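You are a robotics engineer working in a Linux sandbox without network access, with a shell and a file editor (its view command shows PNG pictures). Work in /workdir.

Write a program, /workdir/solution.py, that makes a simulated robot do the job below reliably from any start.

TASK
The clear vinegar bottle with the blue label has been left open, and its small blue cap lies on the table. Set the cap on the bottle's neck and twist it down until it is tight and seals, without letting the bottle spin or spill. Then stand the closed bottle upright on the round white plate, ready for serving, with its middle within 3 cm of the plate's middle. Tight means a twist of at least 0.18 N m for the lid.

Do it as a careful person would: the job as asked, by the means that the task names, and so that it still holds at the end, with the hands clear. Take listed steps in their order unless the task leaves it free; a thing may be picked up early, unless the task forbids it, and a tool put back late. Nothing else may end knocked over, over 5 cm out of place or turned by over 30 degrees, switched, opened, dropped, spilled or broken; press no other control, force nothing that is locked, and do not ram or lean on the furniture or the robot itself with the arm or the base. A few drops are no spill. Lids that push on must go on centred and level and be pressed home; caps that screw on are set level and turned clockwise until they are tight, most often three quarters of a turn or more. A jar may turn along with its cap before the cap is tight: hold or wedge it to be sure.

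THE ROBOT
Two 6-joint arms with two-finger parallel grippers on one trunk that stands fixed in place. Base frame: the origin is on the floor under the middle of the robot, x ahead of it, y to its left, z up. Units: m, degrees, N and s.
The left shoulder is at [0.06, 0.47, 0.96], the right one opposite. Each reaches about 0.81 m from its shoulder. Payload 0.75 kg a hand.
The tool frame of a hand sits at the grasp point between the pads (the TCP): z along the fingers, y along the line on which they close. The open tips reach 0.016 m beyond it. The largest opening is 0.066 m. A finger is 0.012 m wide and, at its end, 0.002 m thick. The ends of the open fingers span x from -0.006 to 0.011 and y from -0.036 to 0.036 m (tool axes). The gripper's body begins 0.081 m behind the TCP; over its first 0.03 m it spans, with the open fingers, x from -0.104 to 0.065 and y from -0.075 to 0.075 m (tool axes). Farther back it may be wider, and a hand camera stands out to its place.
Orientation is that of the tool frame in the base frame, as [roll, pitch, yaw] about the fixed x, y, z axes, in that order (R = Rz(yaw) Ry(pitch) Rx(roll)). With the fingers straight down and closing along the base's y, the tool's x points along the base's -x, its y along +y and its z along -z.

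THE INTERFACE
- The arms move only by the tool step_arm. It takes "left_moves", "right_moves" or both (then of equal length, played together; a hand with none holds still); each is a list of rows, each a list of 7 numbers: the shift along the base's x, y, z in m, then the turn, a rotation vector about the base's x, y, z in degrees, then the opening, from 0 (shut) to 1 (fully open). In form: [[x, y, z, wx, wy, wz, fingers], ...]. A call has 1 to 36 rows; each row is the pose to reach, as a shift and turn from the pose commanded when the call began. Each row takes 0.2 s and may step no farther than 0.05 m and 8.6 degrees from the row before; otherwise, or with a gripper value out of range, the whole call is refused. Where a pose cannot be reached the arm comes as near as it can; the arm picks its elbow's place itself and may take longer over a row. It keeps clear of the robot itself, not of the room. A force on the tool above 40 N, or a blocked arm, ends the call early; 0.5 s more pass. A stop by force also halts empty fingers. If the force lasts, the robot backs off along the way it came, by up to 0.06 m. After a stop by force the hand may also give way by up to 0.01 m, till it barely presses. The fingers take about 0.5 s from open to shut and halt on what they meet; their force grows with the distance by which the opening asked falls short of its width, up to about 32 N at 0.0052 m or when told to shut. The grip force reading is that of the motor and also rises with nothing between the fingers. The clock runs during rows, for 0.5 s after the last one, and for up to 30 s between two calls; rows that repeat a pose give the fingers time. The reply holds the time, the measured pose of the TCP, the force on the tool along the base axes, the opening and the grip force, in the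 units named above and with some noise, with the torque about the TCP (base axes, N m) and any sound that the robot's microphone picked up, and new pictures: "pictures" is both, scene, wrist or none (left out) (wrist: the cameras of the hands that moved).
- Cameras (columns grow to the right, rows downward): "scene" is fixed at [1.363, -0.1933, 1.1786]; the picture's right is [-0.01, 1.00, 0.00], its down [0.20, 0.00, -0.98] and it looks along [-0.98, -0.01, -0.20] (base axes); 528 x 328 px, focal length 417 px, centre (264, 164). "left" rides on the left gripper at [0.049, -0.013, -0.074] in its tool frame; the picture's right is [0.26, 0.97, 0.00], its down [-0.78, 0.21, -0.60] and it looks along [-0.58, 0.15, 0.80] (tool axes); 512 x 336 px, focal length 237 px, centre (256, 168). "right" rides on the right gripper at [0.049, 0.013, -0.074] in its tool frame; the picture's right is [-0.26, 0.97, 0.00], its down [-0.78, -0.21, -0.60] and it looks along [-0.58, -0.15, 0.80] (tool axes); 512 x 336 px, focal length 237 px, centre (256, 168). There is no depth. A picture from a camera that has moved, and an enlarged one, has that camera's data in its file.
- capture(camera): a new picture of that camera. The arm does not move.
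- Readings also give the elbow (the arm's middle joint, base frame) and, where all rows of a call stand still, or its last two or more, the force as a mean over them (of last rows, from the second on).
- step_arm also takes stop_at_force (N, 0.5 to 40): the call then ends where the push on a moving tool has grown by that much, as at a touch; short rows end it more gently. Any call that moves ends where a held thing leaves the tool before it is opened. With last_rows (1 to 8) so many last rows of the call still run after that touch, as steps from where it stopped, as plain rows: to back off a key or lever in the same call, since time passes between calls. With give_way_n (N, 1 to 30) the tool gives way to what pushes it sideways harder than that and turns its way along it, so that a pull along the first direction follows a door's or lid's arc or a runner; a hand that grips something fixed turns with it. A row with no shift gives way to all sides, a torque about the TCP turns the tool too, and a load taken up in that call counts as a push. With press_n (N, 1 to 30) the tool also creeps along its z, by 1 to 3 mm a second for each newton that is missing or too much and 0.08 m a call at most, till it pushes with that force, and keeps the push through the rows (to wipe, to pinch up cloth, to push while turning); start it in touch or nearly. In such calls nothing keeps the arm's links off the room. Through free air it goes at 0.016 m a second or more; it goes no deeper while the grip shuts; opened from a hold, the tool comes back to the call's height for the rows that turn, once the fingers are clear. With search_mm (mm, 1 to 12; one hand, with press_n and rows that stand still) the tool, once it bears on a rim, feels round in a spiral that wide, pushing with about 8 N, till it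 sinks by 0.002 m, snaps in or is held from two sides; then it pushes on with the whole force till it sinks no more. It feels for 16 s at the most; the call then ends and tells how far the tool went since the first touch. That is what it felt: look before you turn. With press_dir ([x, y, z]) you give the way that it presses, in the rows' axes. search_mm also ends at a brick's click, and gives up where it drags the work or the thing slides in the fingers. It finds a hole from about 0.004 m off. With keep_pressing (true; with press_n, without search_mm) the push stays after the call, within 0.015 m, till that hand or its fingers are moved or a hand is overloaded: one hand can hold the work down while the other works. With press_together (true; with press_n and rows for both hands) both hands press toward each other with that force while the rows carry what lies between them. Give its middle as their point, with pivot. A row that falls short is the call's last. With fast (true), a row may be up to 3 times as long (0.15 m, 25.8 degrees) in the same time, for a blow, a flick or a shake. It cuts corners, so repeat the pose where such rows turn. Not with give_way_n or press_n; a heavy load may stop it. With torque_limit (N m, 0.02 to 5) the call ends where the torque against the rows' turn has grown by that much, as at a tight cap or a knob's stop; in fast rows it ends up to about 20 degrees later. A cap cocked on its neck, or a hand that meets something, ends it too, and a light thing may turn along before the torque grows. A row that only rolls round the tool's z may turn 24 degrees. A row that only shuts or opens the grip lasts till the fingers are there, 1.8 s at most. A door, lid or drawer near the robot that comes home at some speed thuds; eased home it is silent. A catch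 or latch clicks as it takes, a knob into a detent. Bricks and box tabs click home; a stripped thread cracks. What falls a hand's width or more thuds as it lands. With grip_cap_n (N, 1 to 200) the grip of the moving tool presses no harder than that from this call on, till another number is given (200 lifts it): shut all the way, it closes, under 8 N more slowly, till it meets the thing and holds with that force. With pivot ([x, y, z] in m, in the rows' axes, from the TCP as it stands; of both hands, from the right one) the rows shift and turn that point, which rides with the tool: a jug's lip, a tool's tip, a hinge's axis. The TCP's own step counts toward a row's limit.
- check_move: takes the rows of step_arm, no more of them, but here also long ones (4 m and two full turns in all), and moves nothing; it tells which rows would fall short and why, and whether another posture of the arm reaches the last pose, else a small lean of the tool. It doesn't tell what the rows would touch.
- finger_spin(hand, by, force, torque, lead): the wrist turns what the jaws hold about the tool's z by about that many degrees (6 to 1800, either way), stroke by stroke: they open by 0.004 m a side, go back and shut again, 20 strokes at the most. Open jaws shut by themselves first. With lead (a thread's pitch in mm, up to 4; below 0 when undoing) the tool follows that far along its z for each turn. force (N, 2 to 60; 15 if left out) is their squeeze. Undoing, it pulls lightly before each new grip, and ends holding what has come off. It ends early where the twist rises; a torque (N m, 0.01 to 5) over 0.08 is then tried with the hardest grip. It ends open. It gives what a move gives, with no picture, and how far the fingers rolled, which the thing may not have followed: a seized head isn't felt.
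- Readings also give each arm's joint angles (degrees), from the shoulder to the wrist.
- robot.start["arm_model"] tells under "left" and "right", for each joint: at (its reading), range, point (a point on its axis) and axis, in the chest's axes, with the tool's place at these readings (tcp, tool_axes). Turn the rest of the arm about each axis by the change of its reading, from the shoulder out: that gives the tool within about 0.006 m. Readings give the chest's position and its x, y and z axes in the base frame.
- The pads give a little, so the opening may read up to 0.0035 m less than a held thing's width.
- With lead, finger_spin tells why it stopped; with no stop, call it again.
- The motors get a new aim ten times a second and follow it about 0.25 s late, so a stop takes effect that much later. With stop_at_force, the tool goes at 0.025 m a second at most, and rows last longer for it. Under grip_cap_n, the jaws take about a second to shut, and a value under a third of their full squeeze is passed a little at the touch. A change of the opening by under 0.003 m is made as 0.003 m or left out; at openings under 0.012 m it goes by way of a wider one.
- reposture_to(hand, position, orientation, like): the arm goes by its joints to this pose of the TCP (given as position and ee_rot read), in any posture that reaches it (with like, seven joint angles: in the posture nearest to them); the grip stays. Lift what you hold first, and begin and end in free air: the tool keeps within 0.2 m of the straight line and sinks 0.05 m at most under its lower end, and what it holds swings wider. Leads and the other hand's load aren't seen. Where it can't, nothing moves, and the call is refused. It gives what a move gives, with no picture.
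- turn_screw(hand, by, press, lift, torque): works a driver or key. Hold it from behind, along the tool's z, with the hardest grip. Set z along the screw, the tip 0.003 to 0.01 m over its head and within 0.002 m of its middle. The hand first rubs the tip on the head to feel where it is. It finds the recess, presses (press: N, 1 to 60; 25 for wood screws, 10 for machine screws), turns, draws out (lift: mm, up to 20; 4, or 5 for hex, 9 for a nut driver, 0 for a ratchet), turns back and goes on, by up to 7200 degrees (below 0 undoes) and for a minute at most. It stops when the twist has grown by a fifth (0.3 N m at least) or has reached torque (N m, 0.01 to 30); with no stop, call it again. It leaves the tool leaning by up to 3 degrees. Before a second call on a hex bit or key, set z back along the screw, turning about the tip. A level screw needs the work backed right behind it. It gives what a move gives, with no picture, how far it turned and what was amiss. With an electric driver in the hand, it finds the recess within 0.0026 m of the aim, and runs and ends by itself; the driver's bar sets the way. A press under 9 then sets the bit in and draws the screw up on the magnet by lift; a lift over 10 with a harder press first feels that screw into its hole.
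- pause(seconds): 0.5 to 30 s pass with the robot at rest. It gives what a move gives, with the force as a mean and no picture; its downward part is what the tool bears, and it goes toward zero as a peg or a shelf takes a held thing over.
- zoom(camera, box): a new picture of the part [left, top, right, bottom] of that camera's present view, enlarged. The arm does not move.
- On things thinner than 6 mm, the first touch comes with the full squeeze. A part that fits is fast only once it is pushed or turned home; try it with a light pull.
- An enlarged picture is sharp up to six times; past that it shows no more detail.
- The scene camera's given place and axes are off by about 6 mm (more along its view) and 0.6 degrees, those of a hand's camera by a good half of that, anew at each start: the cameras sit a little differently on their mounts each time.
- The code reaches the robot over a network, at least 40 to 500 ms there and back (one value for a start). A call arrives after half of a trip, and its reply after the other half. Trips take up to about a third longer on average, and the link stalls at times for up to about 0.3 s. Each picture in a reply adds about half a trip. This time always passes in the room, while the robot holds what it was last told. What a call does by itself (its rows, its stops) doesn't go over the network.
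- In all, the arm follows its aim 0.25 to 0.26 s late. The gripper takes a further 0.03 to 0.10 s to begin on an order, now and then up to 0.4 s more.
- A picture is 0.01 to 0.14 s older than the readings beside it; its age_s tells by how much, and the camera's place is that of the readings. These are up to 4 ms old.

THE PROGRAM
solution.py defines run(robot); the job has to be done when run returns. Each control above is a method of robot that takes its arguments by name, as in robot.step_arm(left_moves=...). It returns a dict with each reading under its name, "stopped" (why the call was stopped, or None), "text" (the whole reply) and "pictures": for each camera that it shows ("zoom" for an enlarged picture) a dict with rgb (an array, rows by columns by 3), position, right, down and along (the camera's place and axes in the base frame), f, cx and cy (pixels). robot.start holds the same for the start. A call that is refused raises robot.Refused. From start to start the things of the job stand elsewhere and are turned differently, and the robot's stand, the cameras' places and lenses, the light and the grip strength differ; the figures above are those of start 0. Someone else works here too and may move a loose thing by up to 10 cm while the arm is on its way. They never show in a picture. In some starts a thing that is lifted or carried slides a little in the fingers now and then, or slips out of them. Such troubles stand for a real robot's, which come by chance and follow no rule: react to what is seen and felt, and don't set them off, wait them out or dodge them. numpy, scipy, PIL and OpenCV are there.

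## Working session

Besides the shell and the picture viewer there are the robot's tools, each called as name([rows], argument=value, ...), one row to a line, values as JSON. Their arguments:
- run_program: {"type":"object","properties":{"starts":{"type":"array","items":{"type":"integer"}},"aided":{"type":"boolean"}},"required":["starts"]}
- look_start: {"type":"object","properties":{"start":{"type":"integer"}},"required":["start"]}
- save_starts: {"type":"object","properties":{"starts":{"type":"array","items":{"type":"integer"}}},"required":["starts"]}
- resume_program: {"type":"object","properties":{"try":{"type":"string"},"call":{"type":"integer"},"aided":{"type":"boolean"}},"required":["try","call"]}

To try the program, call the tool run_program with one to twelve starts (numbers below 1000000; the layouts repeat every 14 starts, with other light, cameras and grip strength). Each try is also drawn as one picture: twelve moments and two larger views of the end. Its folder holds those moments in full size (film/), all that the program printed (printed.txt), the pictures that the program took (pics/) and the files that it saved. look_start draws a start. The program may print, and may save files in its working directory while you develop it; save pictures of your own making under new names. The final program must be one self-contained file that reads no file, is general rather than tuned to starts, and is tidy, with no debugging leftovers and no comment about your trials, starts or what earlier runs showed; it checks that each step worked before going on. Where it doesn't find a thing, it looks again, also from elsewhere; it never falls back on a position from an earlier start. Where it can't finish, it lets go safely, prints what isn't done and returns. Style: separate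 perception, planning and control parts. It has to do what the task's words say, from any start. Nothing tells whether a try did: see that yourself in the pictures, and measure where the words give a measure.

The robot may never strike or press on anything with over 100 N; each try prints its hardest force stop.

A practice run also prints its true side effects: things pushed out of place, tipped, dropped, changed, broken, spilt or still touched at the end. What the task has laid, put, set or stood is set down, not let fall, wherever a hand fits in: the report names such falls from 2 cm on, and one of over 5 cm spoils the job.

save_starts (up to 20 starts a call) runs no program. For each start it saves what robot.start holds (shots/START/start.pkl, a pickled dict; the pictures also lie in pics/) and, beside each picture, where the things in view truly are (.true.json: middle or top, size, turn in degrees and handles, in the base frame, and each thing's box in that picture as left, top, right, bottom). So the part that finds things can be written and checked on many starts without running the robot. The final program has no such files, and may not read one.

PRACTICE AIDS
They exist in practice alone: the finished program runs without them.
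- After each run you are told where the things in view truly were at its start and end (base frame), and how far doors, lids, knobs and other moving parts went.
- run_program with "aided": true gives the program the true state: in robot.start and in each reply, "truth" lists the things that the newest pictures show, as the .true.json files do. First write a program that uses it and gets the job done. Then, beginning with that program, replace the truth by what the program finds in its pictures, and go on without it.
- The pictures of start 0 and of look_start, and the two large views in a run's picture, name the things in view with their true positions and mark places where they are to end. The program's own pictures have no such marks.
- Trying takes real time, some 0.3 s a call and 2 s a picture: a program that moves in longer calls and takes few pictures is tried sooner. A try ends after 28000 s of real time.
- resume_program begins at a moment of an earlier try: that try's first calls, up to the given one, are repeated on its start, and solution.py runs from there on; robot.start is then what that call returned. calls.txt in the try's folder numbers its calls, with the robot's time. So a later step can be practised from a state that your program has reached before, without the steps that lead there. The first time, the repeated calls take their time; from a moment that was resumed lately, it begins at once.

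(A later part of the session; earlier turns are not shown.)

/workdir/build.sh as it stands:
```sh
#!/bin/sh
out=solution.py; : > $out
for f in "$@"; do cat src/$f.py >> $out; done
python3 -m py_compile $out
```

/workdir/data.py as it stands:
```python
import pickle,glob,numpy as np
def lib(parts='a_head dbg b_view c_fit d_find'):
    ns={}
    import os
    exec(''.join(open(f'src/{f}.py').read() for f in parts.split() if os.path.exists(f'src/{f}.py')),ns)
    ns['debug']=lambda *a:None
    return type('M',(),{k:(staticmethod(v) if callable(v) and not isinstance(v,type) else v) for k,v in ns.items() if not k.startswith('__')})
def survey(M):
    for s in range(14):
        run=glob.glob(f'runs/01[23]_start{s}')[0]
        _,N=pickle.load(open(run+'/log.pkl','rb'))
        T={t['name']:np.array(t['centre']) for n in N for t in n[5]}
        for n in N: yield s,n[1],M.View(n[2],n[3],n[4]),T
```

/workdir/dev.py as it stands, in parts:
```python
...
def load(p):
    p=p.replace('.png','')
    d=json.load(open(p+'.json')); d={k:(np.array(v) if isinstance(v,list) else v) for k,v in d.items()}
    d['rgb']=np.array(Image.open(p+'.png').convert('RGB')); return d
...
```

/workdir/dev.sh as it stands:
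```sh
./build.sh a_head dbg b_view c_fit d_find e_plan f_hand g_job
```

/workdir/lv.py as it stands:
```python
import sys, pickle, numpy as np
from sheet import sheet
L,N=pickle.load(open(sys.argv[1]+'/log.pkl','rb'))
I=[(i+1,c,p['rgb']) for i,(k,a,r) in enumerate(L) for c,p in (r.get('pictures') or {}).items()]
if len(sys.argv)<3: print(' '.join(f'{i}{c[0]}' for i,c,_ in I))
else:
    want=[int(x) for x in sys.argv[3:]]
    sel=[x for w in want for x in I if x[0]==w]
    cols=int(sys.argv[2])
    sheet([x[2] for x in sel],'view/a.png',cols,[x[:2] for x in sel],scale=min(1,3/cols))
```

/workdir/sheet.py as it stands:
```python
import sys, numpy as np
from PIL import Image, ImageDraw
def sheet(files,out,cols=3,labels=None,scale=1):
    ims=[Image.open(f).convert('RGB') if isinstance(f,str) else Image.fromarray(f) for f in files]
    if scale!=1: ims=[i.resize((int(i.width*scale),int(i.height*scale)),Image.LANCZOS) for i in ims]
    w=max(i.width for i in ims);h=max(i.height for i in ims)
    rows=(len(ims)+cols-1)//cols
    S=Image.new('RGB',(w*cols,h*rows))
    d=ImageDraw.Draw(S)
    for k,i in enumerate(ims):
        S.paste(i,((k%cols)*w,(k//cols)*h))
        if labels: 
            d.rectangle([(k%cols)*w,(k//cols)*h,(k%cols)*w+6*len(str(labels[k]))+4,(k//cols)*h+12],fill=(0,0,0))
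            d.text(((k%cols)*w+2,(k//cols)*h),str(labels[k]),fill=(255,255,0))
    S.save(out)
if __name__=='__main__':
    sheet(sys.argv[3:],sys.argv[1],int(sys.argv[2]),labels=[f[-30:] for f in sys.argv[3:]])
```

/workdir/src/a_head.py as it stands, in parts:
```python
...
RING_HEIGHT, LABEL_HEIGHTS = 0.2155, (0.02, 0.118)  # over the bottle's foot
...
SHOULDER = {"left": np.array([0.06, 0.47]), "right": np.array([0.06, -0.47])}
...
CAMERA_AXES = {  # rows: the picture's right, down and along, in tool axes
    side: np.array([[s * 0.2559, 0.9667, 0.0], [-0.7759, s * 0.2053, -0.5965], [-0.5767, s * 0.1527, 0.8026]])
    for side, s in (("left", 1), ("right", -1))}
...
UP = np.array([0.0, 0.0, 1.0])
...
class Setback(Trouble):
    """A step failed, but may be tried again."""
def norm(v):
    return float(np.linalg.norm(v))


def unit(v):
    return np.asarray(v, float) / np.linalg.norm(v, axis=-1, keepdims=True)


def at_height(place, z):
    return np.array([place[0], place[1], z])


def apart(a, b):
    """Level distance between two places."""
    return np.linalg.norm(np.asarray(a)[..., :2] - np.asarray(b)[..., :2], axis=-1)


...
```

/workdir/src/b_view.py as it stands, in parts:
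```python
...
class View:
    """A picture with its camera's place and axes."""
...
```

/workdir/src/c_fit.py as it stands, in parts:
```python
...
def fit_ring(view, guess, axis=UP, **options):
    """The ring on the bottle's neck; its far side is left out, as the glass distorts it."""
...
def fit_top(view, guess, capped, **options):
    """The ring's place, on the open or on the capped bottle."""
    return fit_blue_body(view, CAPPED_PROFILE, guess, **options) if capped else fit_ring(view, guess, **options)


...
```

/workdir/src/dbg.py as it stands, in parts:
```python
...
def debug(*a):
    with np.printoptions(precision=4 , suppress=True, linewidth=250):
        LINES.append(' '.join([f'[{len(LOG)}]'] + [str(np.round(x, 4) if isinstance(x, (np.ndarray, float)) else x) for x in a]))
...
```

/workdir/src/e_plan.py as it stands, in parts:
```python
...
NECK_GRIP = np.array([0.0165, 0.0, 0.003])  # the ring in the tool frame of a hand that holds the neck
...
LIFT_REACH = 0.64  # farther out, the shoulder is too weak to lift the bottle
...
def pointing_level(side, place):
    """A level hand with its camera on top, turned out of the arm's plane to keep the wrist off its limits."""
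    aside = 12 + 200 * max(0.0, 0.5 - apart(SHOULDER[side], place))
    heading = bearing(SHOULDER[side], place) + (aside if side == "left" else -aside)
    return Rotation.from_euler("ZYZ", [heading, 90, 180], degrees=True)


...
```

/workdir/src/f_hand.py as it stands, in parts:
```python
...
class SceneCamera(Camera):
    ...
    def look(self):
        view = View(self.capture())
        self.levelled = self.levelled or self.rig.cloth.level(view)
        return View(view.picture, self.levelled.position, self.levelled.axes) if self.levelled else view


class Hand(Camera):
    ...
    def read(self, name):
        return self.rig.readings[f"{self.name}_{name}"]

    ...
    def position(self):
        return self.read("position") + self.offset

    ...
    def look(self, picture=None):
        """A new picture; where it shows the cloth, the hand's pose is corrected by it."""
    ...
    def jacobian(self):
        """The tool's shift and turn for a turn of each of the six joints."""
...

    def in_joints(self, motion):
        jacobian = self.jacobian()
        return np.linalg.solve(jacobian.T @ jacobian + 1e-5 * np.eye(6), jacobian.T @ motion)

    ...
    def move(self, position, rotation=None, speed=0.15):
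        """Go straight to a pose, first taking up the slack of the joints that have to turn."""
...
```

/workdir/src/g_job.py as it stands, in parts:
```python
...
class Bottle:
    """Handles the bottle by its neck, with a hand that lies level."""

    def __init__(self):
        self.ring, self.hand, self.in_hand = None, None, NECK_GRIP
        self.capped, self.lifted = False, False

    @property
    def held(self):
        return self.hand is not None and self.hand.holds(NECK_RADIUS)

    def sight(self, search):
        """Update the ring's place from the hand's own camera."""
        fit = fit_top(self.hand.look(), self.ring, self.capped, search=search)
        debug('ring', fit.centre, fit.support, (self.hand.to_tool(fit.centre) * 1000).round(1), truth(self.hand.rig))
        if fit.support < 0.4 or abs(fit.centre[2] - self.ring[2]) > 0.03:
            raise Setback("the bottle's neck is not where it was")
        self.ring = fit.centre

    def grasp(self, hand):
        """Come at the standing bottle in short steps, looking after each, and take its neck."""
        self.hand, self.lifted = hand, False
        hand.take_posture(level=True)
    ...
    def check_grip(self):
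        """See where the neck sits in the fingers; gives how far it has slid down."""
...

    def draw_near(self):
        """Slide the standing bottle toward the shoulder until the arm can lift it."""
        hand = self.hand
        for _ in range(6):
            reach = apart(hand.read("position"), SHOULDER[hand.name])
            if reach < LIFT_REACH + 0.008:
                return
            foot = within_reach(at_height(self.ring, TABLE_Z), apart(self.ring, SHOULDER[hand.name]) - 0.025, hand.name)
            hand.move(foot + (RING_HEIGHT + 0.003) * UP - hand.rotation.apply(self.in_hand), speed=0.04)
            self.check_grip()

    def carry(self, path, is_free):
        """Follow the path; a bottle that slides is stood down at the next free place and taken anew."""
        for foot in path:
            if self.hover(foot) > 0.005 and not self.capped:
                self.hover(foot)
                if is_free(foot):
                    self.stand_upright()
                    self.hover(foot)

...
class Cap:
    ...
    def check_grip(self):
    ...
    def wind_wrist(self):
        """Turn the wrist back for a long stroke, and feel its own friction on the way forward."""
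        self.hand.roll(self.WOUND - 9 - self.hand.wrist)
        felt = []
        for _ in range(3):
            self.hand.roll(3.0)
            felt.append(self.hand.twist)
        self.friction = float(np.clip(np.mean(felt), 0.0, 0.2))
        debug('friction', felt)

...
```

run_program(starts=[0], aided=true)

```text
start 0: the program ran to its end; ended at 58 s after 54 calls; force stops 0; side effects: vinegar is still touched; picture: runs/016_start0/film.png
truly, at the start (base frame, m): vinegar bottle middle [0.502, -0.099, 0.866], turned 27.0 degrees; side plate middle [0.438, 0.25, 0.76], turned 90.0 degrees
truly, at the end (base frame, m): vinegar bottle middle [0.482, -0.075, 0.869], turned 28.0 degrees; side plate middle [0.438, 0.25, 0.76], turned 90.0 degrees; water cup middle [0.618, -0.003, 0.774], turned -122.0 degrees; lid middle [0.39, -0.2, 0.759], turned -90.0 degrees; palm syrup cup middle [0.662, -0.146, 0.77], turned -110.0 degrees; tamarind cup middle [0.633, 0.162, 0.772], turned -104.0 degrees; garlic cup middle [0.626, 0.27, 0.77], turned 28.0 degrees; sugar bowl middle [0.753, -0.304, 0.778], turned -97.0 degrees; small banana leaf middle [0.772, 0.155, 0.771], its own corners [[0.715, 0.247, 0.775], [0.714, 0.07, 0.774], [0.828, 0.065, 0.77], [0.838, 0.241, 0.77]], 100% lying open; crispy fried fish middle [0.813, 0.15, 0.788], turned -95.0 degrees; dark wooden spoon middle [0.826, -0.192, 0.764], turned -82.0 degrees; chopping board middle [0.79, 0.156, 0.76], turned -91.0 degrees; large banana leaf middle [0.807, -0.244, 0.754], its own corners [[0.711, -0.094, 0.778], [0.718, -0.403, 0.764], [0.91, -0.395, 0.75], [0.899, -0.086, 0.77]], 100% lying open; kitchen paper middle [0.812, 0.145, 0.773], its own corners [[0.75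, 0.28, 0.781], [0.727, 0.023, 0.785], [0.875, 0.009, 0.774], [0.897, 0.266, 0.789]], 100% lying open
Trying again: the bottle's neck is not where it was.
Trying again: the bottle's neck is not where it was.
Trying again: the bottle's neck is not where it was.
Trying again: the bottle's neck is not where it was.
Trying again: the bottle's neck is not where it was.
Trying again: the bottle's neck is not where it was.
Trying again: the bottle's neck is not where it was.
Trying again: the bottle's neck is not where it was.
Not done: too many setbacks.
```

```bash
cd /workdir; sed -n '/^\[39\]/,$p' runs/016_start0/debug.txt | cut -c1-220 | head -24; python3 lv.py runs/016_start0 3 27 41 43 45 47 48
```

```text
[39]   look left [ 8.9  2.8 -3.9] [-20.4563 -22.7188   2.3301]
[39] ring [ 0.4666 -0.0595  0.9651] 0.2577 [13.  -0.7 -5.5] vin[0.483,-0.076,0.869]t15y28 sid[0.438,0.25,0.76]t0y90 lid[0.39,-0.2,0.759]t0y-90
[41]   look left [ 8.9  2.8 -4. ] [-20.4563 -22.7188   2.5398]
[41] ring [ 0.4664 -0.0594  0.9652] 0.2801 [12.9 -0.7 -5.4] vin[0.482,-0.076,0.869]t15y28 sid[0.438,0.25,0.76]t0y90 lid[0.39,-0.2,0.759]t0y-90
[43]   look left [ 8.9  2.8 -4. ] [-20.4563 -22.7188   2.4723]
[43] ring [ 0.4662 -0.0589  0.9653] 0.289 [13.1 -0.8 -5.7] vin[0.482,-0.076,0.869]t15y28 sid[0.438,0.25,0.76]t0y90 lid[0.39,-0.2,0.759]t0y-90
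[45]   look left [ 8.9  2.8 -4. ] [-20.4563 -22.7188   2.5384]
[45] ring [ 0.4663 -0.0587  0.9651] 0.2863 [13.  -0.7 -5.6] vin[0.482,-0.075,0.869]t15y28 sid[0.438,0.25,0.76]t0y90 lid[0.39,-0.2,0.759]t0y-90
[47]   look left [ 9.   2.9 -4. ] [-20.4563 -22.7188   3.0754]
[47] ring [ 0.4662 -0.0586  0.9657] 0.2771 [13.  -0.7 -5.6] vin[0.482,-0.075,0.869]t15y28 sid[0.438,0.25,0.76]t0y90 lid[0.39,-0.2,0.759]t0y-90
[49]   look left [ 8.9  2.8 -4. ] [-20.4563 -22.7188   2.5482]
[49] ring [ 0.4662 -0.0586  0.9651] 0.2689 [12.9 -0.7 -5.4] vin[0.482,-0.075,0.869]t15y28 sid[0.438,0.25,0.76]t0y90 lid[0.39,-0.2,0.759]t0y-90
[51]   look left [ 8.9  2.9 -4. ] [-20.4563 -22.7188   3.0992]
[51] ring [ 0.4661 -0.0585  0.9656] 0.272 [12.9 -0.7 -5.4] vin[0.482,-0.075,0.869]t15y28 sid[0.438,0.25,0.76]t0y90 lid[0.39,-0.2,0.759]t0y-90
[53]   look left [ 8.9  2.9 -4. ] [-20.4563 -22.7188   3.204 ]
[53] ring [ 0.466  -0.0585  0.9657] 0.2866 [12.9 -0.6 -5.4] vin[0.482,-0.075,0.869]t15y28 sid[0.438,0.25,0.76]t0y90 lid[0.39,-0.2,0.759]t0y-90
```

View /workdir/view/a.png

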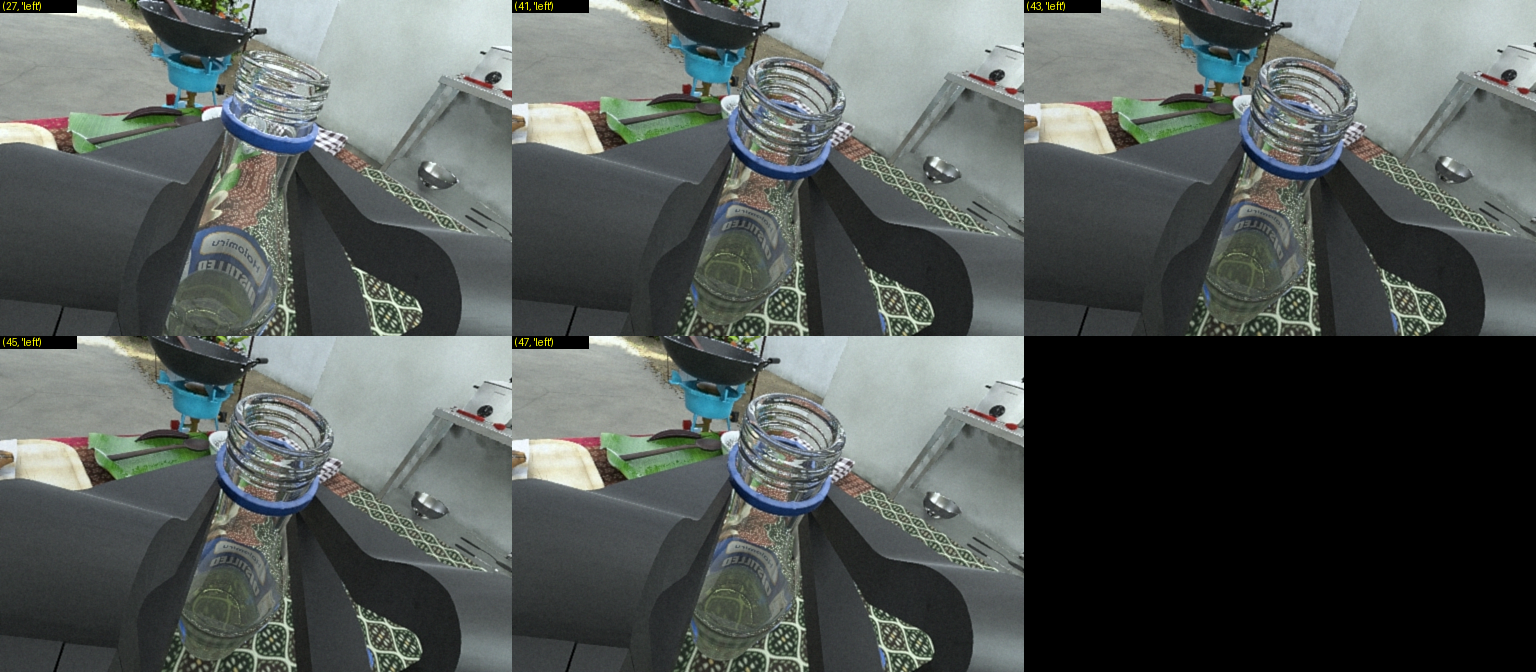

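```bash
cd /workdir; sed -n '/^\[2[4-9]\]/p;/^\[3[3-8]\]/p' runs/016_start0/debug.txt | cut -c1-200 | grep -v cand; cat > t5.py <<'E'
import pickle,sys,numpy as np
from data import lib
from scipy.spatial.transform import Rotation as R
M=lib()
np.set_printoptions(precision=1,suppress=True)
L,N=pickle.load(open(sys.argv[1]+'/log.pkl','rb'))
place=np.array([0.0478,-0.013,-0.0689])
gap=1
for i,(k,a,r) in enumerate(L):
    gap=r.get('left_finger_gap',gap)
    if k=='capture' and a['camera']=='left' and gap<0.03:
        v=M.View(r['pictures']['left'],place,M.CAMERA_AXES['left'])
        t=[x for x in r['truth'] if x['name'].startswith('vin')][0]
        f=M.fit_ring(v,np.array([0.0165,0,0.003]),np.array([1.,0,0]),search=0.012,tilts=True)
        print(i+1,f.centre*1000,np.degrees(f.axis[1:]),round(f.support,2),t['tilt'])
E
python3 t5.py runs/016_start0
```

```text
[24]   look left [ 9.2  2.5 -3.3] [0.     0.     0.3592]
[24] ring [ 0.5235 -0.0802  0.9657] 0.777 [17.2  0.8  2.2] vin[0.502,-0.099,0.866]t0y27 sid[0.438,0.25,0.76]t0y90 lid[0.39,-0.2,0.759]t0y-90
[27]   look left None [0.     0.     0.3592]
[27] ring [ 0.5236 -0.0798  0.9659] 0.7871 [17.   0.   1.6] vin[0.502,-0.099,0.867]t0y27 sid[0.438,0.25,0.76]t0y90 lid[0.39,-0.2,0.759]t0y-90
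[28]   look right [-3.4 -0.7  2.3] [0.     0.     0.6936]
[29] TOP [ 0.5031 -0.1025  0.9659] 0.8757 vin[0.502,-0.099,0.867]t0y27 sid[0.438,0.25,0.76]t0y90 lid[0.39,-0.2,0.759]t0y-90
[33]   look right [-2.5 -0.7  2.5] [ 0.      0.     -0.2434]
[34]    confirm [ 0.3909 -0.2024  0.759 ] 0.6214
[34] FOUND cap right [ 0.3909 -0.2024  0.759 ] vin[0.502,-0.099,0.867]t0y27 sid[0.438,0.25,0.76]t0y90 lid[0.39,-0.2,0.759]t0y-90
[35]    plate [0.4352 0.2502 0.77  ] 0.94884485
[35] FOUND plate scene [0.4352 0.2502 0.759 ] vin[0.502,-0.099,0.867]t0y27 sid[0.438,0.25,0.76]t0y90 lid[0.39,-0.2,0.759]t0y-90
[36]   move left [ 0.4867 -0.0816  0.9515] err [-0.4 -1.6 -0.7] [0. 0. 0.] [13.8, -18.4, -6.5] [55.1, 46.0, 0.0, 79.6, -150.1, 39.4, -14.3]
[37]   look left None [-20.4563 -22.7188   0.3592]
[37] ring [ 0.4851 -0.082   0.9661] 0.4071 [15.3 -0.1 -1.7] vin[0.492,-0.088,0.868]t7y28 sid[0.438,0.25,0.76]t0y90 lid[0.39,-0.2,0.759]t0y-90
[38]   move left [ 0.4711 -0.0634  0.9532] err [-0.9 -0.1 -3.2] [0. 0. 0.] [12.1, -19.3, -9.9] [55.3, 41.9, 0.0, 87.7, -151.9, 42.4, -11.7]
27 [16.9 -0.   1.6] [0.2 0.5] 0.88 0
37 [16.5 -0.1 -1.7] [-0.4 -6.8] 0.79 7
39 [15.4 -0.5 -4.9] [ -1.7 -15.8] 0.64 15
41 [15.4 -0.6 -5.1] [ -1.5 -15.3] 0.68 15
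43 [15.4 -0.5 -4.9] [ -1.6 -16.1] 0.65 15
45 [15.4 -0.6 -5.1] [ -1.7 -15.2] 0.67 15
47 [15.4 -0.5 -4.8] [ -1.6 -16.7] 0.63 15
49 [15.4 -0.6 -5. ] [ -1.8 -15.6] 0.69 15
51 [15.4 -0.5 -5. ] [ -1.6 -15.6] 0.68 15
53 [15.3 -0.5 -5. ] [ -1.4 -15.8] 0.66 15
```

```bash
cd /workdir; python3 - <<'E'
p='src/g_job.py'; s=open(p).read()
a=s.index("    def draw_near(self):"); b=s.index("    def carry(self, path")
s=s[:a]+'''    def draw_near(self):
        """Walk a bottle too far out to be lifted: lean its neck in, then let the elbow ease the foot after it."""
        hand, height = self.hand, self.hand.position[2]
        for _ in range(8):
            if apart(hand.read("position"), SHOULDER[hand.name]) < LIFT_REACH + 0.01:
                return
            inward = unit(at_height(SHOULDER[hand.name] - hand.position[:2], 0))
            rotation = pointing_level(hand.name, self.ring)
            hand.move(at_height(self.foot + 0.022 * inward - rotation.apply(self.in_hand), height), rotation, speed=0.04)
            self.check_grip()
            hand.move(hand.position + 0.016 * hand.elbow_rise(), speed=0.04)
            self.check_grip()

'''+s[b:]
s=s.replace('''        self.ring, self.hand, self.in_hand = None, None, NECK_GRIP
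''','''        self.ring, self.axis, self.hand, self.in_hand = None, UP, None, NECK_GRIP
''')
s=s.replace('''    def sight(self, search):
        """Update the ring's place from the hand's own camera."""
        fit = fit_top(self.hand.look(), self.ring, self.capped, search=search)
        debug('ring', fit.centre, fit.support,''','''    @property
    def foot(self):
        return self.ring - RING_HEIGHT * self.axis

    def sight(self, search):
        """Update the ring's place from the hand's own camera."""
        fit = fit_top(self.hand.look(), self.ring, self.capped, search=search, tilts=self.held)
        debug('ring', fit.centre, np.degrees(fit.axis[:2]).round(1), fit.support,''')
s=s.replace('''        self.ring = fit.centre

    def grasp''','''        self.ring, self.axis = fit.centre, fit.axis

    def grasp''')
open(p,'w').write(s)
p='src/f_hand.py'; s=open(p).read()
s=s.replace('''    def in_joints(self, motion):''','''    def elbow_rise(self):
        """The way the tool goes, for each metre that it rises, while the shoulder stands still."""
        outer = self.jacobian()[:, 2:]
        shift = outer[:3] @ np.linalg.svd(outer[3:])[2][-1]
        return shift / shift[2]

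    def in_joints(self, motion):''')
open(p,'w').write(s)
E
./dev.sh
```

```text
(no output)
```

run_program(starts=[0], aided=true)

```text
start 0: the program ran to its end; ended at 330 s after 289 calls; force stops 8, the hardest at 40 N; side effects: spilled 4 ml or g; vinegar is still touched; vinegar/cap is still touched; something was spilt; picture: runs/017_start0/film.png
truly, at the start (base frame, m): vinegar bottle middle [0.502, -0.099, 0.866], turned 27.0 degrees; side plate middle [0.438, 0.25, 0.76], turned 90.0 degrees
truly, at the end (base frame, m): vinegar bottle middle [0.597, -0.091, 0.868], turned 36.0 degrees; side plate middle [0.438, 0.25, 0.76], turned 90.0 degrees; lid middle [0.4, -0.214, 1.132], turned -41.0 degrees; water cup middle [0.618, -0.003, 0.774], turned -122.0 degrees; palm syrup cup middle [0.665, -0.153, 0.77], turned -123.0 degrees; tamarind cup middle [0.633, 0.162, 0.772], turned -104.0 degrees; sugar bowl middle [0.753, -0.304, 0.778], turned -97.0 degrees; dark wooden spoon middle [0.825, -0.192, 0.764], turned -83.0 degrees; large banana leaf middle [0.807, -0.244, 0.754], its own corners [[0.711, -0.094, 0.778], [0.718, -0.403, 0.764], [0.91, -0.395, 0.75], [0.899, -0.086, 0.771]], 100% lying open; crispy fried fish middle [0.813, 0.15, 0.788], turned -95.0 degrees; small banana leaf middle [0.772, 0.155, 0.771], its own corners [[0.715, 0.247, 0.775], [0.714, 0.07, 0.774], [0.828, 0.065, 0.77], [0.838, 0.241, 0.77]], 100% lying open; kitchen paper middle [0.812, 0.145, 0.773], its own corners [[0.75, 0.28, 0.781], [0.727, 0.023, 0.785], [0.875, 0.009, 0.774], [0.897, 0.266, 0.789]], 100% lying open; chopping board middle [0.79, 0.156, 0.76], turned -91.0 degrees; dried chilli middle [0.893, -0.228, 0.76],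 turned -94.0 degrees; garlic cup middle [0.626, 0.27, 0.77], turned 28.0 degrees; plump red chilli middle [0.88, -0.35, 0.76], turned 84.0 degrees
Trying again: the left hand was stopped (stopped in row 3 (left hand): the force on the tool passed its limit at 40 N (the readings are from after the stop); the commanded pose is now the measured one).
Trying again: the left hand was stopped (stopped in row 4 (left hand): the force on the tool passed its limit at 40 N (the readings are from after the stop); the commanded pose is now the measured one).
Trying again: the left hand was stopped (stopped in row 4 (left hand): the force on the tool passed its limit at 40 N (the readings are from after the stop); the commanded pose is now the measured one).
Trying again: the left hand was stopped (stopped in row 5 (left hand): the force on the tool passed its limit at 40 N (the readings are from after the stop); the commanded pose is now the measured one).
Trying again: the left hand was stopped (stopped in row 4 (left hand): the force on the tool passed its limit at 40 N (the readings are from after the stop); the commanded pose is now the measured one).
Trying again: the left hand was stopped (stopped in row 6 (left hand): the force on the tool passed its limit at 40 N (the readings are from after the stop); the commanded pose is now the measured one).
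Trying again: the left hand was stopped (stopped in row 6 (left hand): the force on the tool passed its limit at 40 N (the readings are from after the stop); the commanded pose is now the measured one).
Trying again: the left hand was stopped (stopped in row 4 (left hand): the force on the tool passed its limit at 40 N (the readings are from after the stop); the commanded pose is now the measured one).
Not done: too many setbacks.
```

```bash
cd /workdir; sed -n '/^\[3[5-9]\]/,$p' runs/017_start0/debug.txt | grep -v -e cand -e look | sed 's/sid\[.*y90//' | cut -c1-200 | head -100
```

```text
[35]    plate [0.4352 0.2502 0.77  ] 0.9486321
[35] FOUND plate scene [0.4352 0.2502 0.759 ] vin[0.502,-0.099,0.867]t0y28  lid[0.39,-0.2,0.759]t0y-90
[36]   move left [ 0.4893 -0.0811  0.9479] err [-0.2 -1.2  2.9] [ 0.4 -0.1  0.1] [12.9, -19.7, -6.1] [54.6, 46.4, 0.0, 79.3, -151.3, 39.4, -13.1]
[37] ring [ 0.4887 -0.0812  0.9682] [-4.3  5.3] 0.7581 [17.4 -0.5 -1. ] vin[0.495,-0.087,0.868]t7y27  lid[0.39,-0.2,0.759]t0y-90
[38]   move left [ 0.4958 -0.0918  0.9668] err [ 0.   1.  -1.4] [0. 0. 0.] [-11.5, 15.8, -6.1] [54.6, 46.3, 0.0, 75.5, -148.4, 35.7, -16.3]
[39] ring [ 0.4956 -0.0907  0.9822] [-2.1  1.7] 0.7845 [16.8  0.2 -0.3] vin[0.5,-0.092,0.882]t3y27  lid[0.39,-0.2,0.759]t0y-90
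[40]   move left [ 0.4905 -0.0798  0.9479] err [-0.4 -1.1  3.4] [0.5 0.2 0.1] [7.6, -10.1, -4.2] [54.4, 46.3, 0.0, 79.5, -151.9, 39.9, -12.7]
[41] ring [ 0.49   -0.0809  0.968 ] [-3.1  2.4] 0.8621 [16.7  0.2  0.1] vin[0.495,-0.082,0.868]t4y27  lid[0.39,-0.2,0.759]t0y-90
[42]   move left [ 0.4969 -0.0903  0.9673] err [1.6 2.3 1.9] [0. 0. 0.] [-13.6, 18.3, -3.7] [54.4, 46.3, 0.0, 75.7, -149.2, 37.0, -16.1]
[43] ring [ 0.498  -0.0877  0.986 ] [-3.2  2.1] 0.826 [16.8  0.1 -0.2] vin[0.504,-0.09,0.886]t4y28  lid[0.39,-0.2,0.759]t0y-90
[44]   move left [ 0.4968 -0.0783  0.9479] err [0.4 0.  3.7] [-0.1 -0.2  0.2] [3.3, -6.4, -0.6] [53.7, 46.4, 0.0, 78.7, -151.7, 38.5, -13.2]
[45] ring [ 0.4972 -0.0785  0.9682] [-2.4  1.1] 0.8461 [16.6  0.2  0. ] vin[0.501,-0.079,0.868]t3y28  lid[0.39,-0.2,0.759]t0y-90
[46]   move left [ 0.5039 -0.0873  0.9676] err [1.7 2.1 2. ] [0. 0. 0.] [-15.6, 20.4, -1.1] [53.6, 46.4, 0.0, 74.9, -149.0, 35.6, -16.7]
[47] ring [ 0.5054 -0.0853  0.9864] [-3.3  1.9] 0.7545 [16.8  0.2 -0.1] vin[0.51,-0.086,0.886]t4y28  lid[0.39,-0.2,0.759]t0y-90
[48]   move left [ 0.5044 -0.0751  0.9479] err [-0.2 -1.3  3.4] [0.1 0.2 0.2] [2.7, -4.8, 2.2] [53.2, 47.2, 0.0, 77.6, -151.9, 38.6, -13.3]
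[49] ring [ 0.5042 -0.0766  0.9679] [-2.8  1.5] 0.8276 [16.6  0.2  0.1] vin[0.509,-0.078,0.868]t4y28  lid[0.39,-0.2,0.759]t0y-90
[50]   move left [ 0.5109 -0.0853  0.9673] err [ 0.4  1.2 -4.5] [0. 0. 0.] [-16.7, 20.4, -1.0] [53.1, 47.5, 0.0, 73.9, -149.5, 35.3, -16.2]
[51] ring [ 0.511  -0.0836  0.9801] [-3.7  1.1] 0.7463 [17.3 -0.1 -0.7] vin[0.516,-0.084,0.879]t3y28  lid[0.39,-0.2,0.759]t0y-90
[52]   move left [ 0.5113 -0.0712  0.9479] err [ 1.8 -1.1  3.3] [ 0.4  0.2 -0.1] [6.5, -7.2, 0.9] [52.4, 47.7, 0.0, 76.6, -151.6, 38.4, -13.4]
[53] ring [ 0.5129 -0.072   0.9679] [-2.6  1.3] 0.8671 [16.7 -0.1 -0.1] vin[0.517,-0.074,0.868]t4y29  lid[0.39,-0.2,0.759]t0y-90
[54]   move left [ 0.5197 -0.0809  0.9672] err [-0.3  1.3 -3.5] [0. 0. 0.] [-16.6, 19.3, -1.2] [52.3, 47.8, 0.0, 73.2, -149.4, 34.7, -16.3]
[55] ring [ 0.5194 -0.0796  0.9805] [-2.1  1.2] 0.7864 [16.8 -0.  -0.2] vin[0.524,-0.08,0.88]t3y29  lid[0.39,-0.2,0.759]t0y-90
[56]   move left [ 0.5134 -0.0674  0.9479] err [ 1.3 -2.3  3.2] [0.4 0.4 0.1] [15.9, -20.4, -11.4] [52.3, 47.7, 0.0, 76.8, -151.3, 38.8, -13.8]
[57] ring [ 0.5146 -0.0695  0.9677] [-2.3  1.4] 0.816 [16.6 -0.  -0. ] vin[0.52,-0.071,0.868]t4y29  lid[0.39,-0.2,0.759]t0y-90
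[58]   move left [ 0.5215 -0.0784  0.9671] err [0.9 1.4 2.6] [0. 0. 0.] [-7.6, 8.2, -9.8] [52.3, 47.6, 0.0, 72.9, -148.2, 35.6, -17.4]
[59] ring [ 0.5221 -0.0767  0.9864] [-2.9  1.9] 0.8105 [16.8  0.  -0.1] vin[0.528,-0.079,0.886]t4y30  lid[0.39,-0.2,0.759]t0y-90
[60]   move left [ 0.519  -0.0671  0.9479] err [-0.5 -0.9  3.3] [0.5 0.4 0.3] [9.2, -12.5, 0.8] [51.9, 47.9, 0.0, 76.4, -151.6, 38.6, -13.5]
[61] ring [ 0.5184 -0.0679  0.9677] [-2.2  1.4] 0.8048 [16.5 -0.   0.1] vin[0.523,-0.07,0.868]t4y30  lid[0.39,-0.2,0.759]t0y-90
[62]   move left [ 0.5252 -0.0766  0.9672] err [-1.3  3.4 -7.3] [0. 0. 0.] [-14.8, 17.5, -1.6] [51.8, 47.9, 0.0, 73.7, -148.9, 35.4, -16.8]
[63] ring [ 0.5239 -0.0731  0.9766] [-2.4  1.1] 0.7606 [16.7 -0.1 -0.1] vin[0.528,-0.074,0.876]t3y30  lid[0.39,-0.2,0.759]t0y-90
[64]   move left [ 0.5187 -0.0605  0.9479] err [ 2.1 -2.6  3.5] [ 0.5 -0.1 -0.1] [16.3, -21.6, -11.7] [51.6, 47.4, 0.0, 77.0, -150.9, 38.5, -13.6]
[65] ring [ 0.5207 -0.0628  0.968 ] [-2.7  2.5] 0.8115 [16.6 -0.1 -0.1] vin[0.525,-0.066,0.868]t4y30  lid[0.39,-0.2,0.759]t0y-90
[66]   move left [ 0.5275 -0.0717  0.9674] err [1.8 2.1 2.6] [0. 0. 0.] [-9.0, 10.1, -9.6] [51.4, 47.4, 0.0, 73.2, -148.3, 35.4, -17.4]
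[67] ring [ 0.529  -0.0691  0.9868] [-3.2  2. ] 0.7649 [16.8 -0.1 -0.4] vin[0.535,-0.072,0.887]t4y31  lid[0.39,-0.2,0.759]t0y-90
[67] SPOT [ 0.445 -0.04 ]
[68]   move left [ 0.5292 -0.0695  0.9667] err [ 0.  -0.4  3.7] [0.5 0.4 0.2] [2.2, -3.0, -1.7] [51.4, 47.4, 0.0, 73.1, -148.4, 35.4, -17.2]
[69] ring [ 0.529  -0.0695  0.987 ] [-2.6  2.2] 0.8134 [16.6 -0.1 -0.3] vin[0.535,-0.072,0.887]t4y31  lid[0.39,-0.2,0.759]t0y-90
[70]   move left [ 0.4872 -0.0548  0.9669] err [  0.4  -0.1 -15.1] [-1.2 -0.9 -0. ] [17.4, -23.0, -18.6] [53.5, 42.2, 0.0, 86.3, -151.6, 40.5, -12.8]
[71]   move left [ 0.4872 -0.0548  0.9669] err [ -0.7  -0.8 -14.7] [-1.3 -0.8  0.2] [15.8, -19.6, -22.9] [53.6, 42.1, 0.0, 86.3, -151.5, 40.6, -13.0]
[72]   move left [ 0.4872 -0.0548  0.9669] err [ -0.9  -1.6 -11.7] [-0.9 -0.4 -0.3] [8.2, -10.5, -26.3] [53.8, 42.0, 0.0, 86.1, -150.9, 41.0, -13.5]
[73] STOP stopped in row 3 (left hand): the force on the tool passed its limit at 40 N (the readings are from after the stop); the commanded pose is now the measured one
[75] ring [ 0.4862 -0.0544  0.9722] [-4.   2.5] 0.8053 [16.1  0.1 -1.6] vin[0.494,-0.058,0.87]t6y29  lid[0.39,-0.2,0.759]t0y-90
[77]    confirm [ 0.3891 -0.2006  0.759 ] 0.7189
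[77] FOUND cap scene [ 0.3891 -0.2006  0.759 ] vin[0.494,-0.058,0.87]t6y29  lid[0.39,-0.2,0.759]t0y-90
[79]    confirm [ 0.3893 -0.2031  0.759 ] 0.6154
[79] FOUND cap right [ 0.3893 -0.2031  0.759 ] vin[0.494,-0.058,0.87]t6y29  lid[0.39,-0.2,0.759]t0y-90
[81]   move right [ 0.3893 -0.2031  1.06  ] err [ 3.4  3.2 -8. ] [ 1.  -1.  -0.2] [-15.5, -12.4, -9.0] [38.0, 15.3, 0.0, 71.2, 2.4, 95.7, 40.4]
[82]   move right [ 0.3903 -0.2031  0.911 ] err [-3.4 -1.  19.3] [-1.5  1.8 -0.1] [3.0, 3.0, 6.6] [37.9, 15.0, 0.0, 95.5, 2.8, 68.1, 39.2]
[83]   move right [ 0.3903 -0.2031  0.911 ] err [-1.9 -0.6 -3. ] [-0.1  0.1 -0.1] [-12.5, -9.9, -0.1] [37.8, 18.1, 0.0, 95.3, 2.9, 67.3, 39.0]
[84] cap [ 0.3897 -0.2019  0.7562] 0.833 [ -2.2   1.1 151. ] vin[0.493,-0.058,0.868]t6y29  lid[0.39,-0.2,0.759]t0y-90
[85]   move right [ 0.3907 -0.2019  0.8382] err [ 2.9  2.6 -0.6] [0.1 0.1 0.2] [2.6, 1.3, 6.1] [38.1, 25.4, 0.0, 98.5, 2.6, 56.7, 40.4]
[86] cap [ 0.3897 -0.2018  0.7574] 0.7846 [ 3.8 -2.5 80.1] vin[0.493,-0.058,0.868]t6y29  lid[0.39,-0.2,0.759]t0y-90
[87]   move right [ 0.3907 -0.2018  0.7944] err [-0.   0.1  1.1] [-0.   0.  -0.2] [3.3, 4.3, 5.5] [38.1, 29.6, 0.0, 101.1, 2.7, 49.9, 40.2]
[88] cap [ 0.3899 -0.2014  0.758 ] 0.6696 [ 0.7  0.3 37.4] vin[0.493,-0.058,0.868]t6y29  lid[0.39,-0.2,0.759]t0y-90
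[89]   move right [ 0.3909 -0.2014  0.77  ] err [-0.2 -0.4 -0.7] [ 0.2 -0.3 -0. ] [3.7, 2.8, 5.3] [38.1, 33.0, 0.0, 101.2, 2.7, 46.6, 40.3]
[90] cap [ 0.39   -0.2012  0.7587] 0.5827 [ 0.6  0.6 10.4] vin[0.493,-0.058,0.868]t6y29  lid[0.39,-0.2,0.759]t0y-90
[93]   move right [ 0.3893 -0.2026  0.8021] err [-1.3 -2.7 -2. ] [ 0.4 -0.5 -0.1] [-2.0, -3.1, -9.0] [38.0, 28.6, 0.0, 101.6, 2.5, 50.8, 40.4]
[94] CAP IN HAND [ 0.  -0.3  7.5] 0.5619 0.0304 vin[0.493,-0.058,0.868]t6y29  lid[0.388,-0.204,0.793]t0y-90
[95]   move right [ 0.388  -0.2053  0.8605] err [ 1.   2.9 -1.5] [0. 0. 0.] [-1.8, -2.4, -9.5] [38.2, 22.6, 0.0, 98.4, 2.2, 60.0, 40.9]
[96]   move right [ 0.389  -0.2024  1.06  ] err [7.7 5.1 4.8] [-0.5  0.5  0. ] [-5.8, -5.8, -10.3] [38.1, 15.2, 0.0, 68.7, 1.9, 96.4, 42.0]
[97]   move right [ 0.3607 -0.1768  1.14  ] err [-0.3  0.5 16.3] [-2.  -0.8 -0.8] [12.9, 11.7, 12.4] [43.2, -4.2, 0.0, 80.6, 2.5, 76.4, -11.9]
[98]    plate [0.4352 0.2502 0.77  ] 0.9456765
[98] FOUND plate scene [0.4352 0.2502 0.759 ] vin[0.493,-0.058,0.868]t6y29  lid[0.363,-0.169,1.15]t28y-33
[99]   move left [ 0.4885 -0.0474  0.9542] err [-1.9 -3.5 -0.1] [ 0.5 -0.5  0.4] [10.6, -16.2, -7.9] [53.3, 42.2, 0.0, 87.4, -153.0, 43.0, -10.4]
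[100] ring [ 0.4857 -0.0498  0.9703] [-4.1  3.5] 0.8222 [16.2 -0.  -1.5] vin[0.493,-0.056,0.868]t6y29  lid[0.362,-0.169,1.15]t28y-33
[101]   move left [ 0.4946 -0.0615  0.9701] err [ 1.5  3.7 -0.7] [0. 0. 0.] [-10.8, 12.3, -5.5] [53.1, 42.2, 0.0, 83.8, -150.8, 39.7, -13.5]
[102] ring [ 0.4951 -0.0568  0.9856] [-4.4  3.2] 0.7817 [16.2 -0.  -1.4] vin[0.503,-0.062,0.884]t6y30  lid[0.362,-0.17,1.15]t28y-33
[103]   move left [ 0.4987 -0.0527  0.9542] err [-0.4 -1.2 -0.1] [ 0.2 -0.1  0.3] [2.1, -3.8, 3.8] [52.7, 43.9, 0.0, 84.3, -152.3, 41.9, -11.9]
[104] ring [ 0.4976 -0.053   0.9705] [-3.5  3. ] 0.8392 [16.4 -0.2 -1.1] vin[0.504,-0.058,0.868]t6y30  lid[0.362,-0.17,1.15]t28y-33
[105]   move left [ 0.506  -0.0639  0.9701] err [ -0.6   0.1 -11.5] [0. 0. 0.] [-14.9, 18.9, -1.1] [52.7, 44.7, 0.0, 80.4, -149.8, 38.1, -15.5]
[106] ring [ 0.5048 -0.0633  0.975 ] [-2.4  1.3] 0.8089 [16.3 -0.2 -1.1] vin[0.511,-0.065,0.873]t4y30  lid[0.362,-0.17,1.15]t28y-33
[107]   move left [ 0.5005 -0.0522  0.9542] err [ 1.3 -2.5 -0.3] [ 0.1 -0.  -0. ] [15.1, -19.8, -13.3] [52.7, 44.4, 0.0, 83.2, -151.3, 41.6, -12.9]
[108] ring [ 0.501  -0.0539  0.9702] [-3.4  2.6] 0.8 [16.2 -0.2 -1.1] vin[0.508,-0.059,0.868]t5y30  lid[0.362,-0.17,1.15]t28y-33
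[109]   move left [ 0.5092 -0.0645  0.9699] err [0.4 0.7 3. ] [0. 0. 0.] [-8.1, 7.3, -10.7] [52.6, 44.3, 0.0, 79.1, -148.8, 38.1, -16.0]
[110] ring [ 0.509  -0.063   0.9892] [-3.7  3.7] 0.7065 [16.3 -0.1 -0.9] vin[0.517,-0.068,0.887]t6y31  lid[0.362,-0.17,1.151]t28y-33
[111]   move left [ 0.5093 -0.0607  0.9542] err [-0.8  1.5  3.2] [ 0.4  0.3 -0.1] [1.3, -3.9, 0.9] [52.5, 45.5, 0.0, 80.4, -150.3, 40.7, -14.1]
[112] ring [ 0.5078 -0.0585  0.9736] [-3.9  3.7] 0.7742 [16.2 -0.1 -0.8] vin[0.515,-0.064,0.871]t6y31  lid[0.361,-0.17,1.151]t28y-33
[113]   move left [ 0.5155 -0.0684  0.9734] err [ 1.2 -0.1 -1.3] [0. 0. 0.] [-16.1, 19.2, -1.8] [52.4, 45.7, 0.0, 76.2, -147.6, 36.8, -17.7]
[114] ring [ 0.5161 -0.0678  0.9883] [-3.5  2.8] 0.767 [16.2 -0.2 -0.9] vin[0.524,-0.072,0.887]t6y31  lid[0.361,-0.17,1.151]t28y-33
[115]   move left [ 0.5158 -0.0624  0.9542] err [1.  1.2 1.3] [ 0.5  0.2 -0. ] [2.8, -4.5, 0.8] [51.9, 46.8, 0.0, 78.2, -150.5, 39.6, -14.2]
[116] ring [ 0.5161 -0.0605  0.9718] [-4.1  3.5] 0.7561 [16.2 -0.1 -0.8] vin[0.524,-0.065,0.87]t6y31  lid[0.361,-0.17,1.151]t28y-33
[117]   move left [ 0.5237 -0.07    0.9715] err [-0.4  0.5 -2.9] [0. 0. 0.] [-16.6, 19.2, 0.2] [51.9, 46.9, 0.0, 74.6, -148.0, 36.2, -17.6]
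[118] ring [ 0.5225 -0.0686  0.9851] [-4.2  3. ] 0.7498 [16.5 -0.2 -1.1] vin[0.53,-0.072,0.883]t5y31  lid[0.361,-0.17,1.151]t28y-33
[119]   move left [ 0.5248 -0.0642  0.9542] err [-0.3 -1.9  1.6] [-0.   0.2  0.1] [3.0, -4.1, 1.5] [51.7, 48.2, 0.0, 75.1, -149.1, 37.9, -16.2]
[120] ring [ 0.5239 -0.0655  0.972 ] [-3.8  2.8] 0.714 [16.2 -0.1 -0.8] vin[0.531,-0.069,0.87]t5y31  lid[0.361,-0.17,1.151]t28y-33
[121]   move left [ 0.5311 -0.0743  0.9718] err [ 0.8  0.9 -2.8] [0. 0. 0.] [-17.5, 21.3, -0.9] [51.7, 48.6, 0.0, 71.1, -146.0, 34.9, -19.9]
[122] ring [ 0.531  -0.0726  0.9857] [-5.1  2.8] 0.723 [16.7 -0.3 -1.2] vin[0.539,-0.076,0.884]t5y32  lid[0.361,-0.171,1.151]t28y-33
[123]   move left [ 0.5365 -0.0676  0.9542] err [ 0.4 -0.2  0.8] [ 0.1 -0.3  0.1] [-0.3, -0.5, 1.0] [50.8, 49.8, 0.0, 71.8, -148.7, 36.0, -16.7]
[124] ring [ 0.5363 -0.0671  0.9714] [-3.6  2.7] 0.7755 [16.4 -0.2 -0.9] vin[0.543,-0.071,0.869]t5y32  lid[0.361,-0.171,1.152]t28y-33
[125]   move left [ 0.5431 -0.0754  0.971 ] err [ 0.1  0.2 -1.3] [0. 0. 0.] [-18.8, 20.7, -0.2] [50.8, 50.0, 0.0, 68.0, -146.2, 32.7, -19.8]
[126] ring [ 0.5425 -0.0744  0.9863] [-4.1  3. ] 0.7022 [16.5 -0.2 -1.1] vin[0.55,-0.078,0.884]t5y32  lid[0.361,-0.171,1.152]t28y-33
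[127]   move left [ 0.5439 -0.0702  0.9542] err [1.2 0.6 3.4] [ 0.4  0.1 -0.3] [4.5, -3.6, 0.5] [50.6, 51.2, 0.0, 68.7, -146.6, 35.2, -18.9]
[128] ring [ 0.5443 -0.0685  0.9742] [-4.4  2.7] 0.7136 [16.6 -0.3 -1.2] vin[0.552,-0.073,0.872]t6y33  lid[0.361,-0.171,1.152]t28y-33
[129]   move left [ 0.551  -0.0767  0.9736] err [ 0.4  0.7 -3.1] [0. 0. 0.] [-18.3, 21.2, -1.0] [50.5, 51.4, 0.0, 65.2, -143.8, 32.2, -22.4]
[130] ring [ 0.5507 -0.0751  0.987 ] [-3.9  2.8] 0.743 [16.5 -0.2 -1. ] vin[0.559,-0.079,0.885]t5y33  lid[0.361,-0.171,1.152]t28y-33
[130] SPOT [ 0.325 -0.11 ]
[131]   move left [ 0.5514 -0.0759  0.967 ] err [0.5 0.5 1.4] [ 0.   0.1 -0.2] [-11.6, 15.4, 1.2] [50.5, 51.7, 0.0, 65.0, -143.4, 32.6, -22.8]
[132] ring [ 0.5511 -0.0747  0.9847] [-3.7  2.8] 0.7771 [16.3 -0.1 -0.9] vin[0.56,-0.078,0.883]t5y33  lid[0.361,-0.171,1.152]t28y-33
[133]   move left [ 0.5061 -0.0828  0.9672] err [  2.7  -0.9 -13.2] [-1.2  0.3 -0. ] [22.3, -27.0, -17.5] [53.6, 48.6, 0.0, 74.1, -147.8, 37.0, -18.4]
[134] STOP stopped in row 4 (left hand): the force on the tool passed its limit at 40 N (the readings are from after the stop); the commanded pose is now the measured one
```

```bash
cd /workdir; python3 - <<'E'
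p='src/g_job.py'; s=open(p).read()
a=s.index("    def draw_near(self):"); b=s.index("    def carry(self, path")
s=s[:a]+'''    def draw_near(self):
        """Slide a bottle that is too far out to be lifted toward the shoulder, which takes most of its weight."""
        hand, shoulder = self.hand, SHOULDER[self.hand.name]
        excess = apart(hand.read("position"), shoulder) - LIFT_REACH
        if excess < 0.01:
            return
        self.lifted = True
        hand.move(hand.position + 0.032 * UP, speed=0.05)
        steps = int(excess / 0.03) + 1
        for _ in range(steps):
            hand.move(hand.position + excess / steps * unit(at_height(shoulder - hand.position[:2], 0)), speed=0.04)
            self.check_grip()
            if self.lean > 10:
                raise Setback("the bottle leans")

'''+s[b:]
s=s.replace('''    @property
    def foot(self):
        return self.ring - RING_HEIGHT * self.axis
''','''    @property
    def lean(self):
        return np.degrees(norm(self.axis[:2]))
''')
s=s.replace("for _ in range(8):\n            try:","for _ in range(3):\n            try:")
open(p,'w').write(s)
p='src/f_hand.py'; s=open(p).read()
a=s.index("    def elbow_rise(self):"); b=s.index("    def in_joints(")
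s=s[:a]+s[b:]
open(p,'w').write(s)
E
./dev.sh; cat > d.sh <<'E'
#!/bin/sh
# d.sh RUN FROM TO : debug lines
awk -v a=${2:-0} -v b=${3:-9999} '{n=substr($1,2)+0; if(n>=a&&n<=b)print}' runs/$1*/debug.txt | grep -v -e ' cand ' -e '  look ' | sed -E 's/sid\[[^ ]*//; s/  +/ /g' | cut -c1-${W:-190}
E
chmod +x d.sh
```

```text
(no output)
```

run_program(starts=[0], aided=true)

```text
start 0: the program ran to its end; ended at 266 s after 225 calls; force stops 0; side effects: none; picture: runs/018_start0/film.png
truly, at the start (base frame, m): vinegar bottle middle [0.502, -0.099, 0.866], turned 27.0 degrees; side plate middle [0.438, 0.25, 0.76], turned 90.0 degrees
truly, at the end (base frame, m): vinegar bottle middle [0.428, 0.24, 0.873], turned 57.0 degrees; side plate middle [0.438, 0.25, 0.76], turned 90.0 degrees; lid middle [0.428, 0.24, 0.984], turned -93.0 degrees; cap middle [0.637, 0.421, 1.034], turned -90.0 degrees; fish sauce bottle middle [0.637, 0.421, 0.895], turned -90.0 degrees
Trying again: something is under the bottle.
Done: the cap is tight and the bottle stands on the plate.
```

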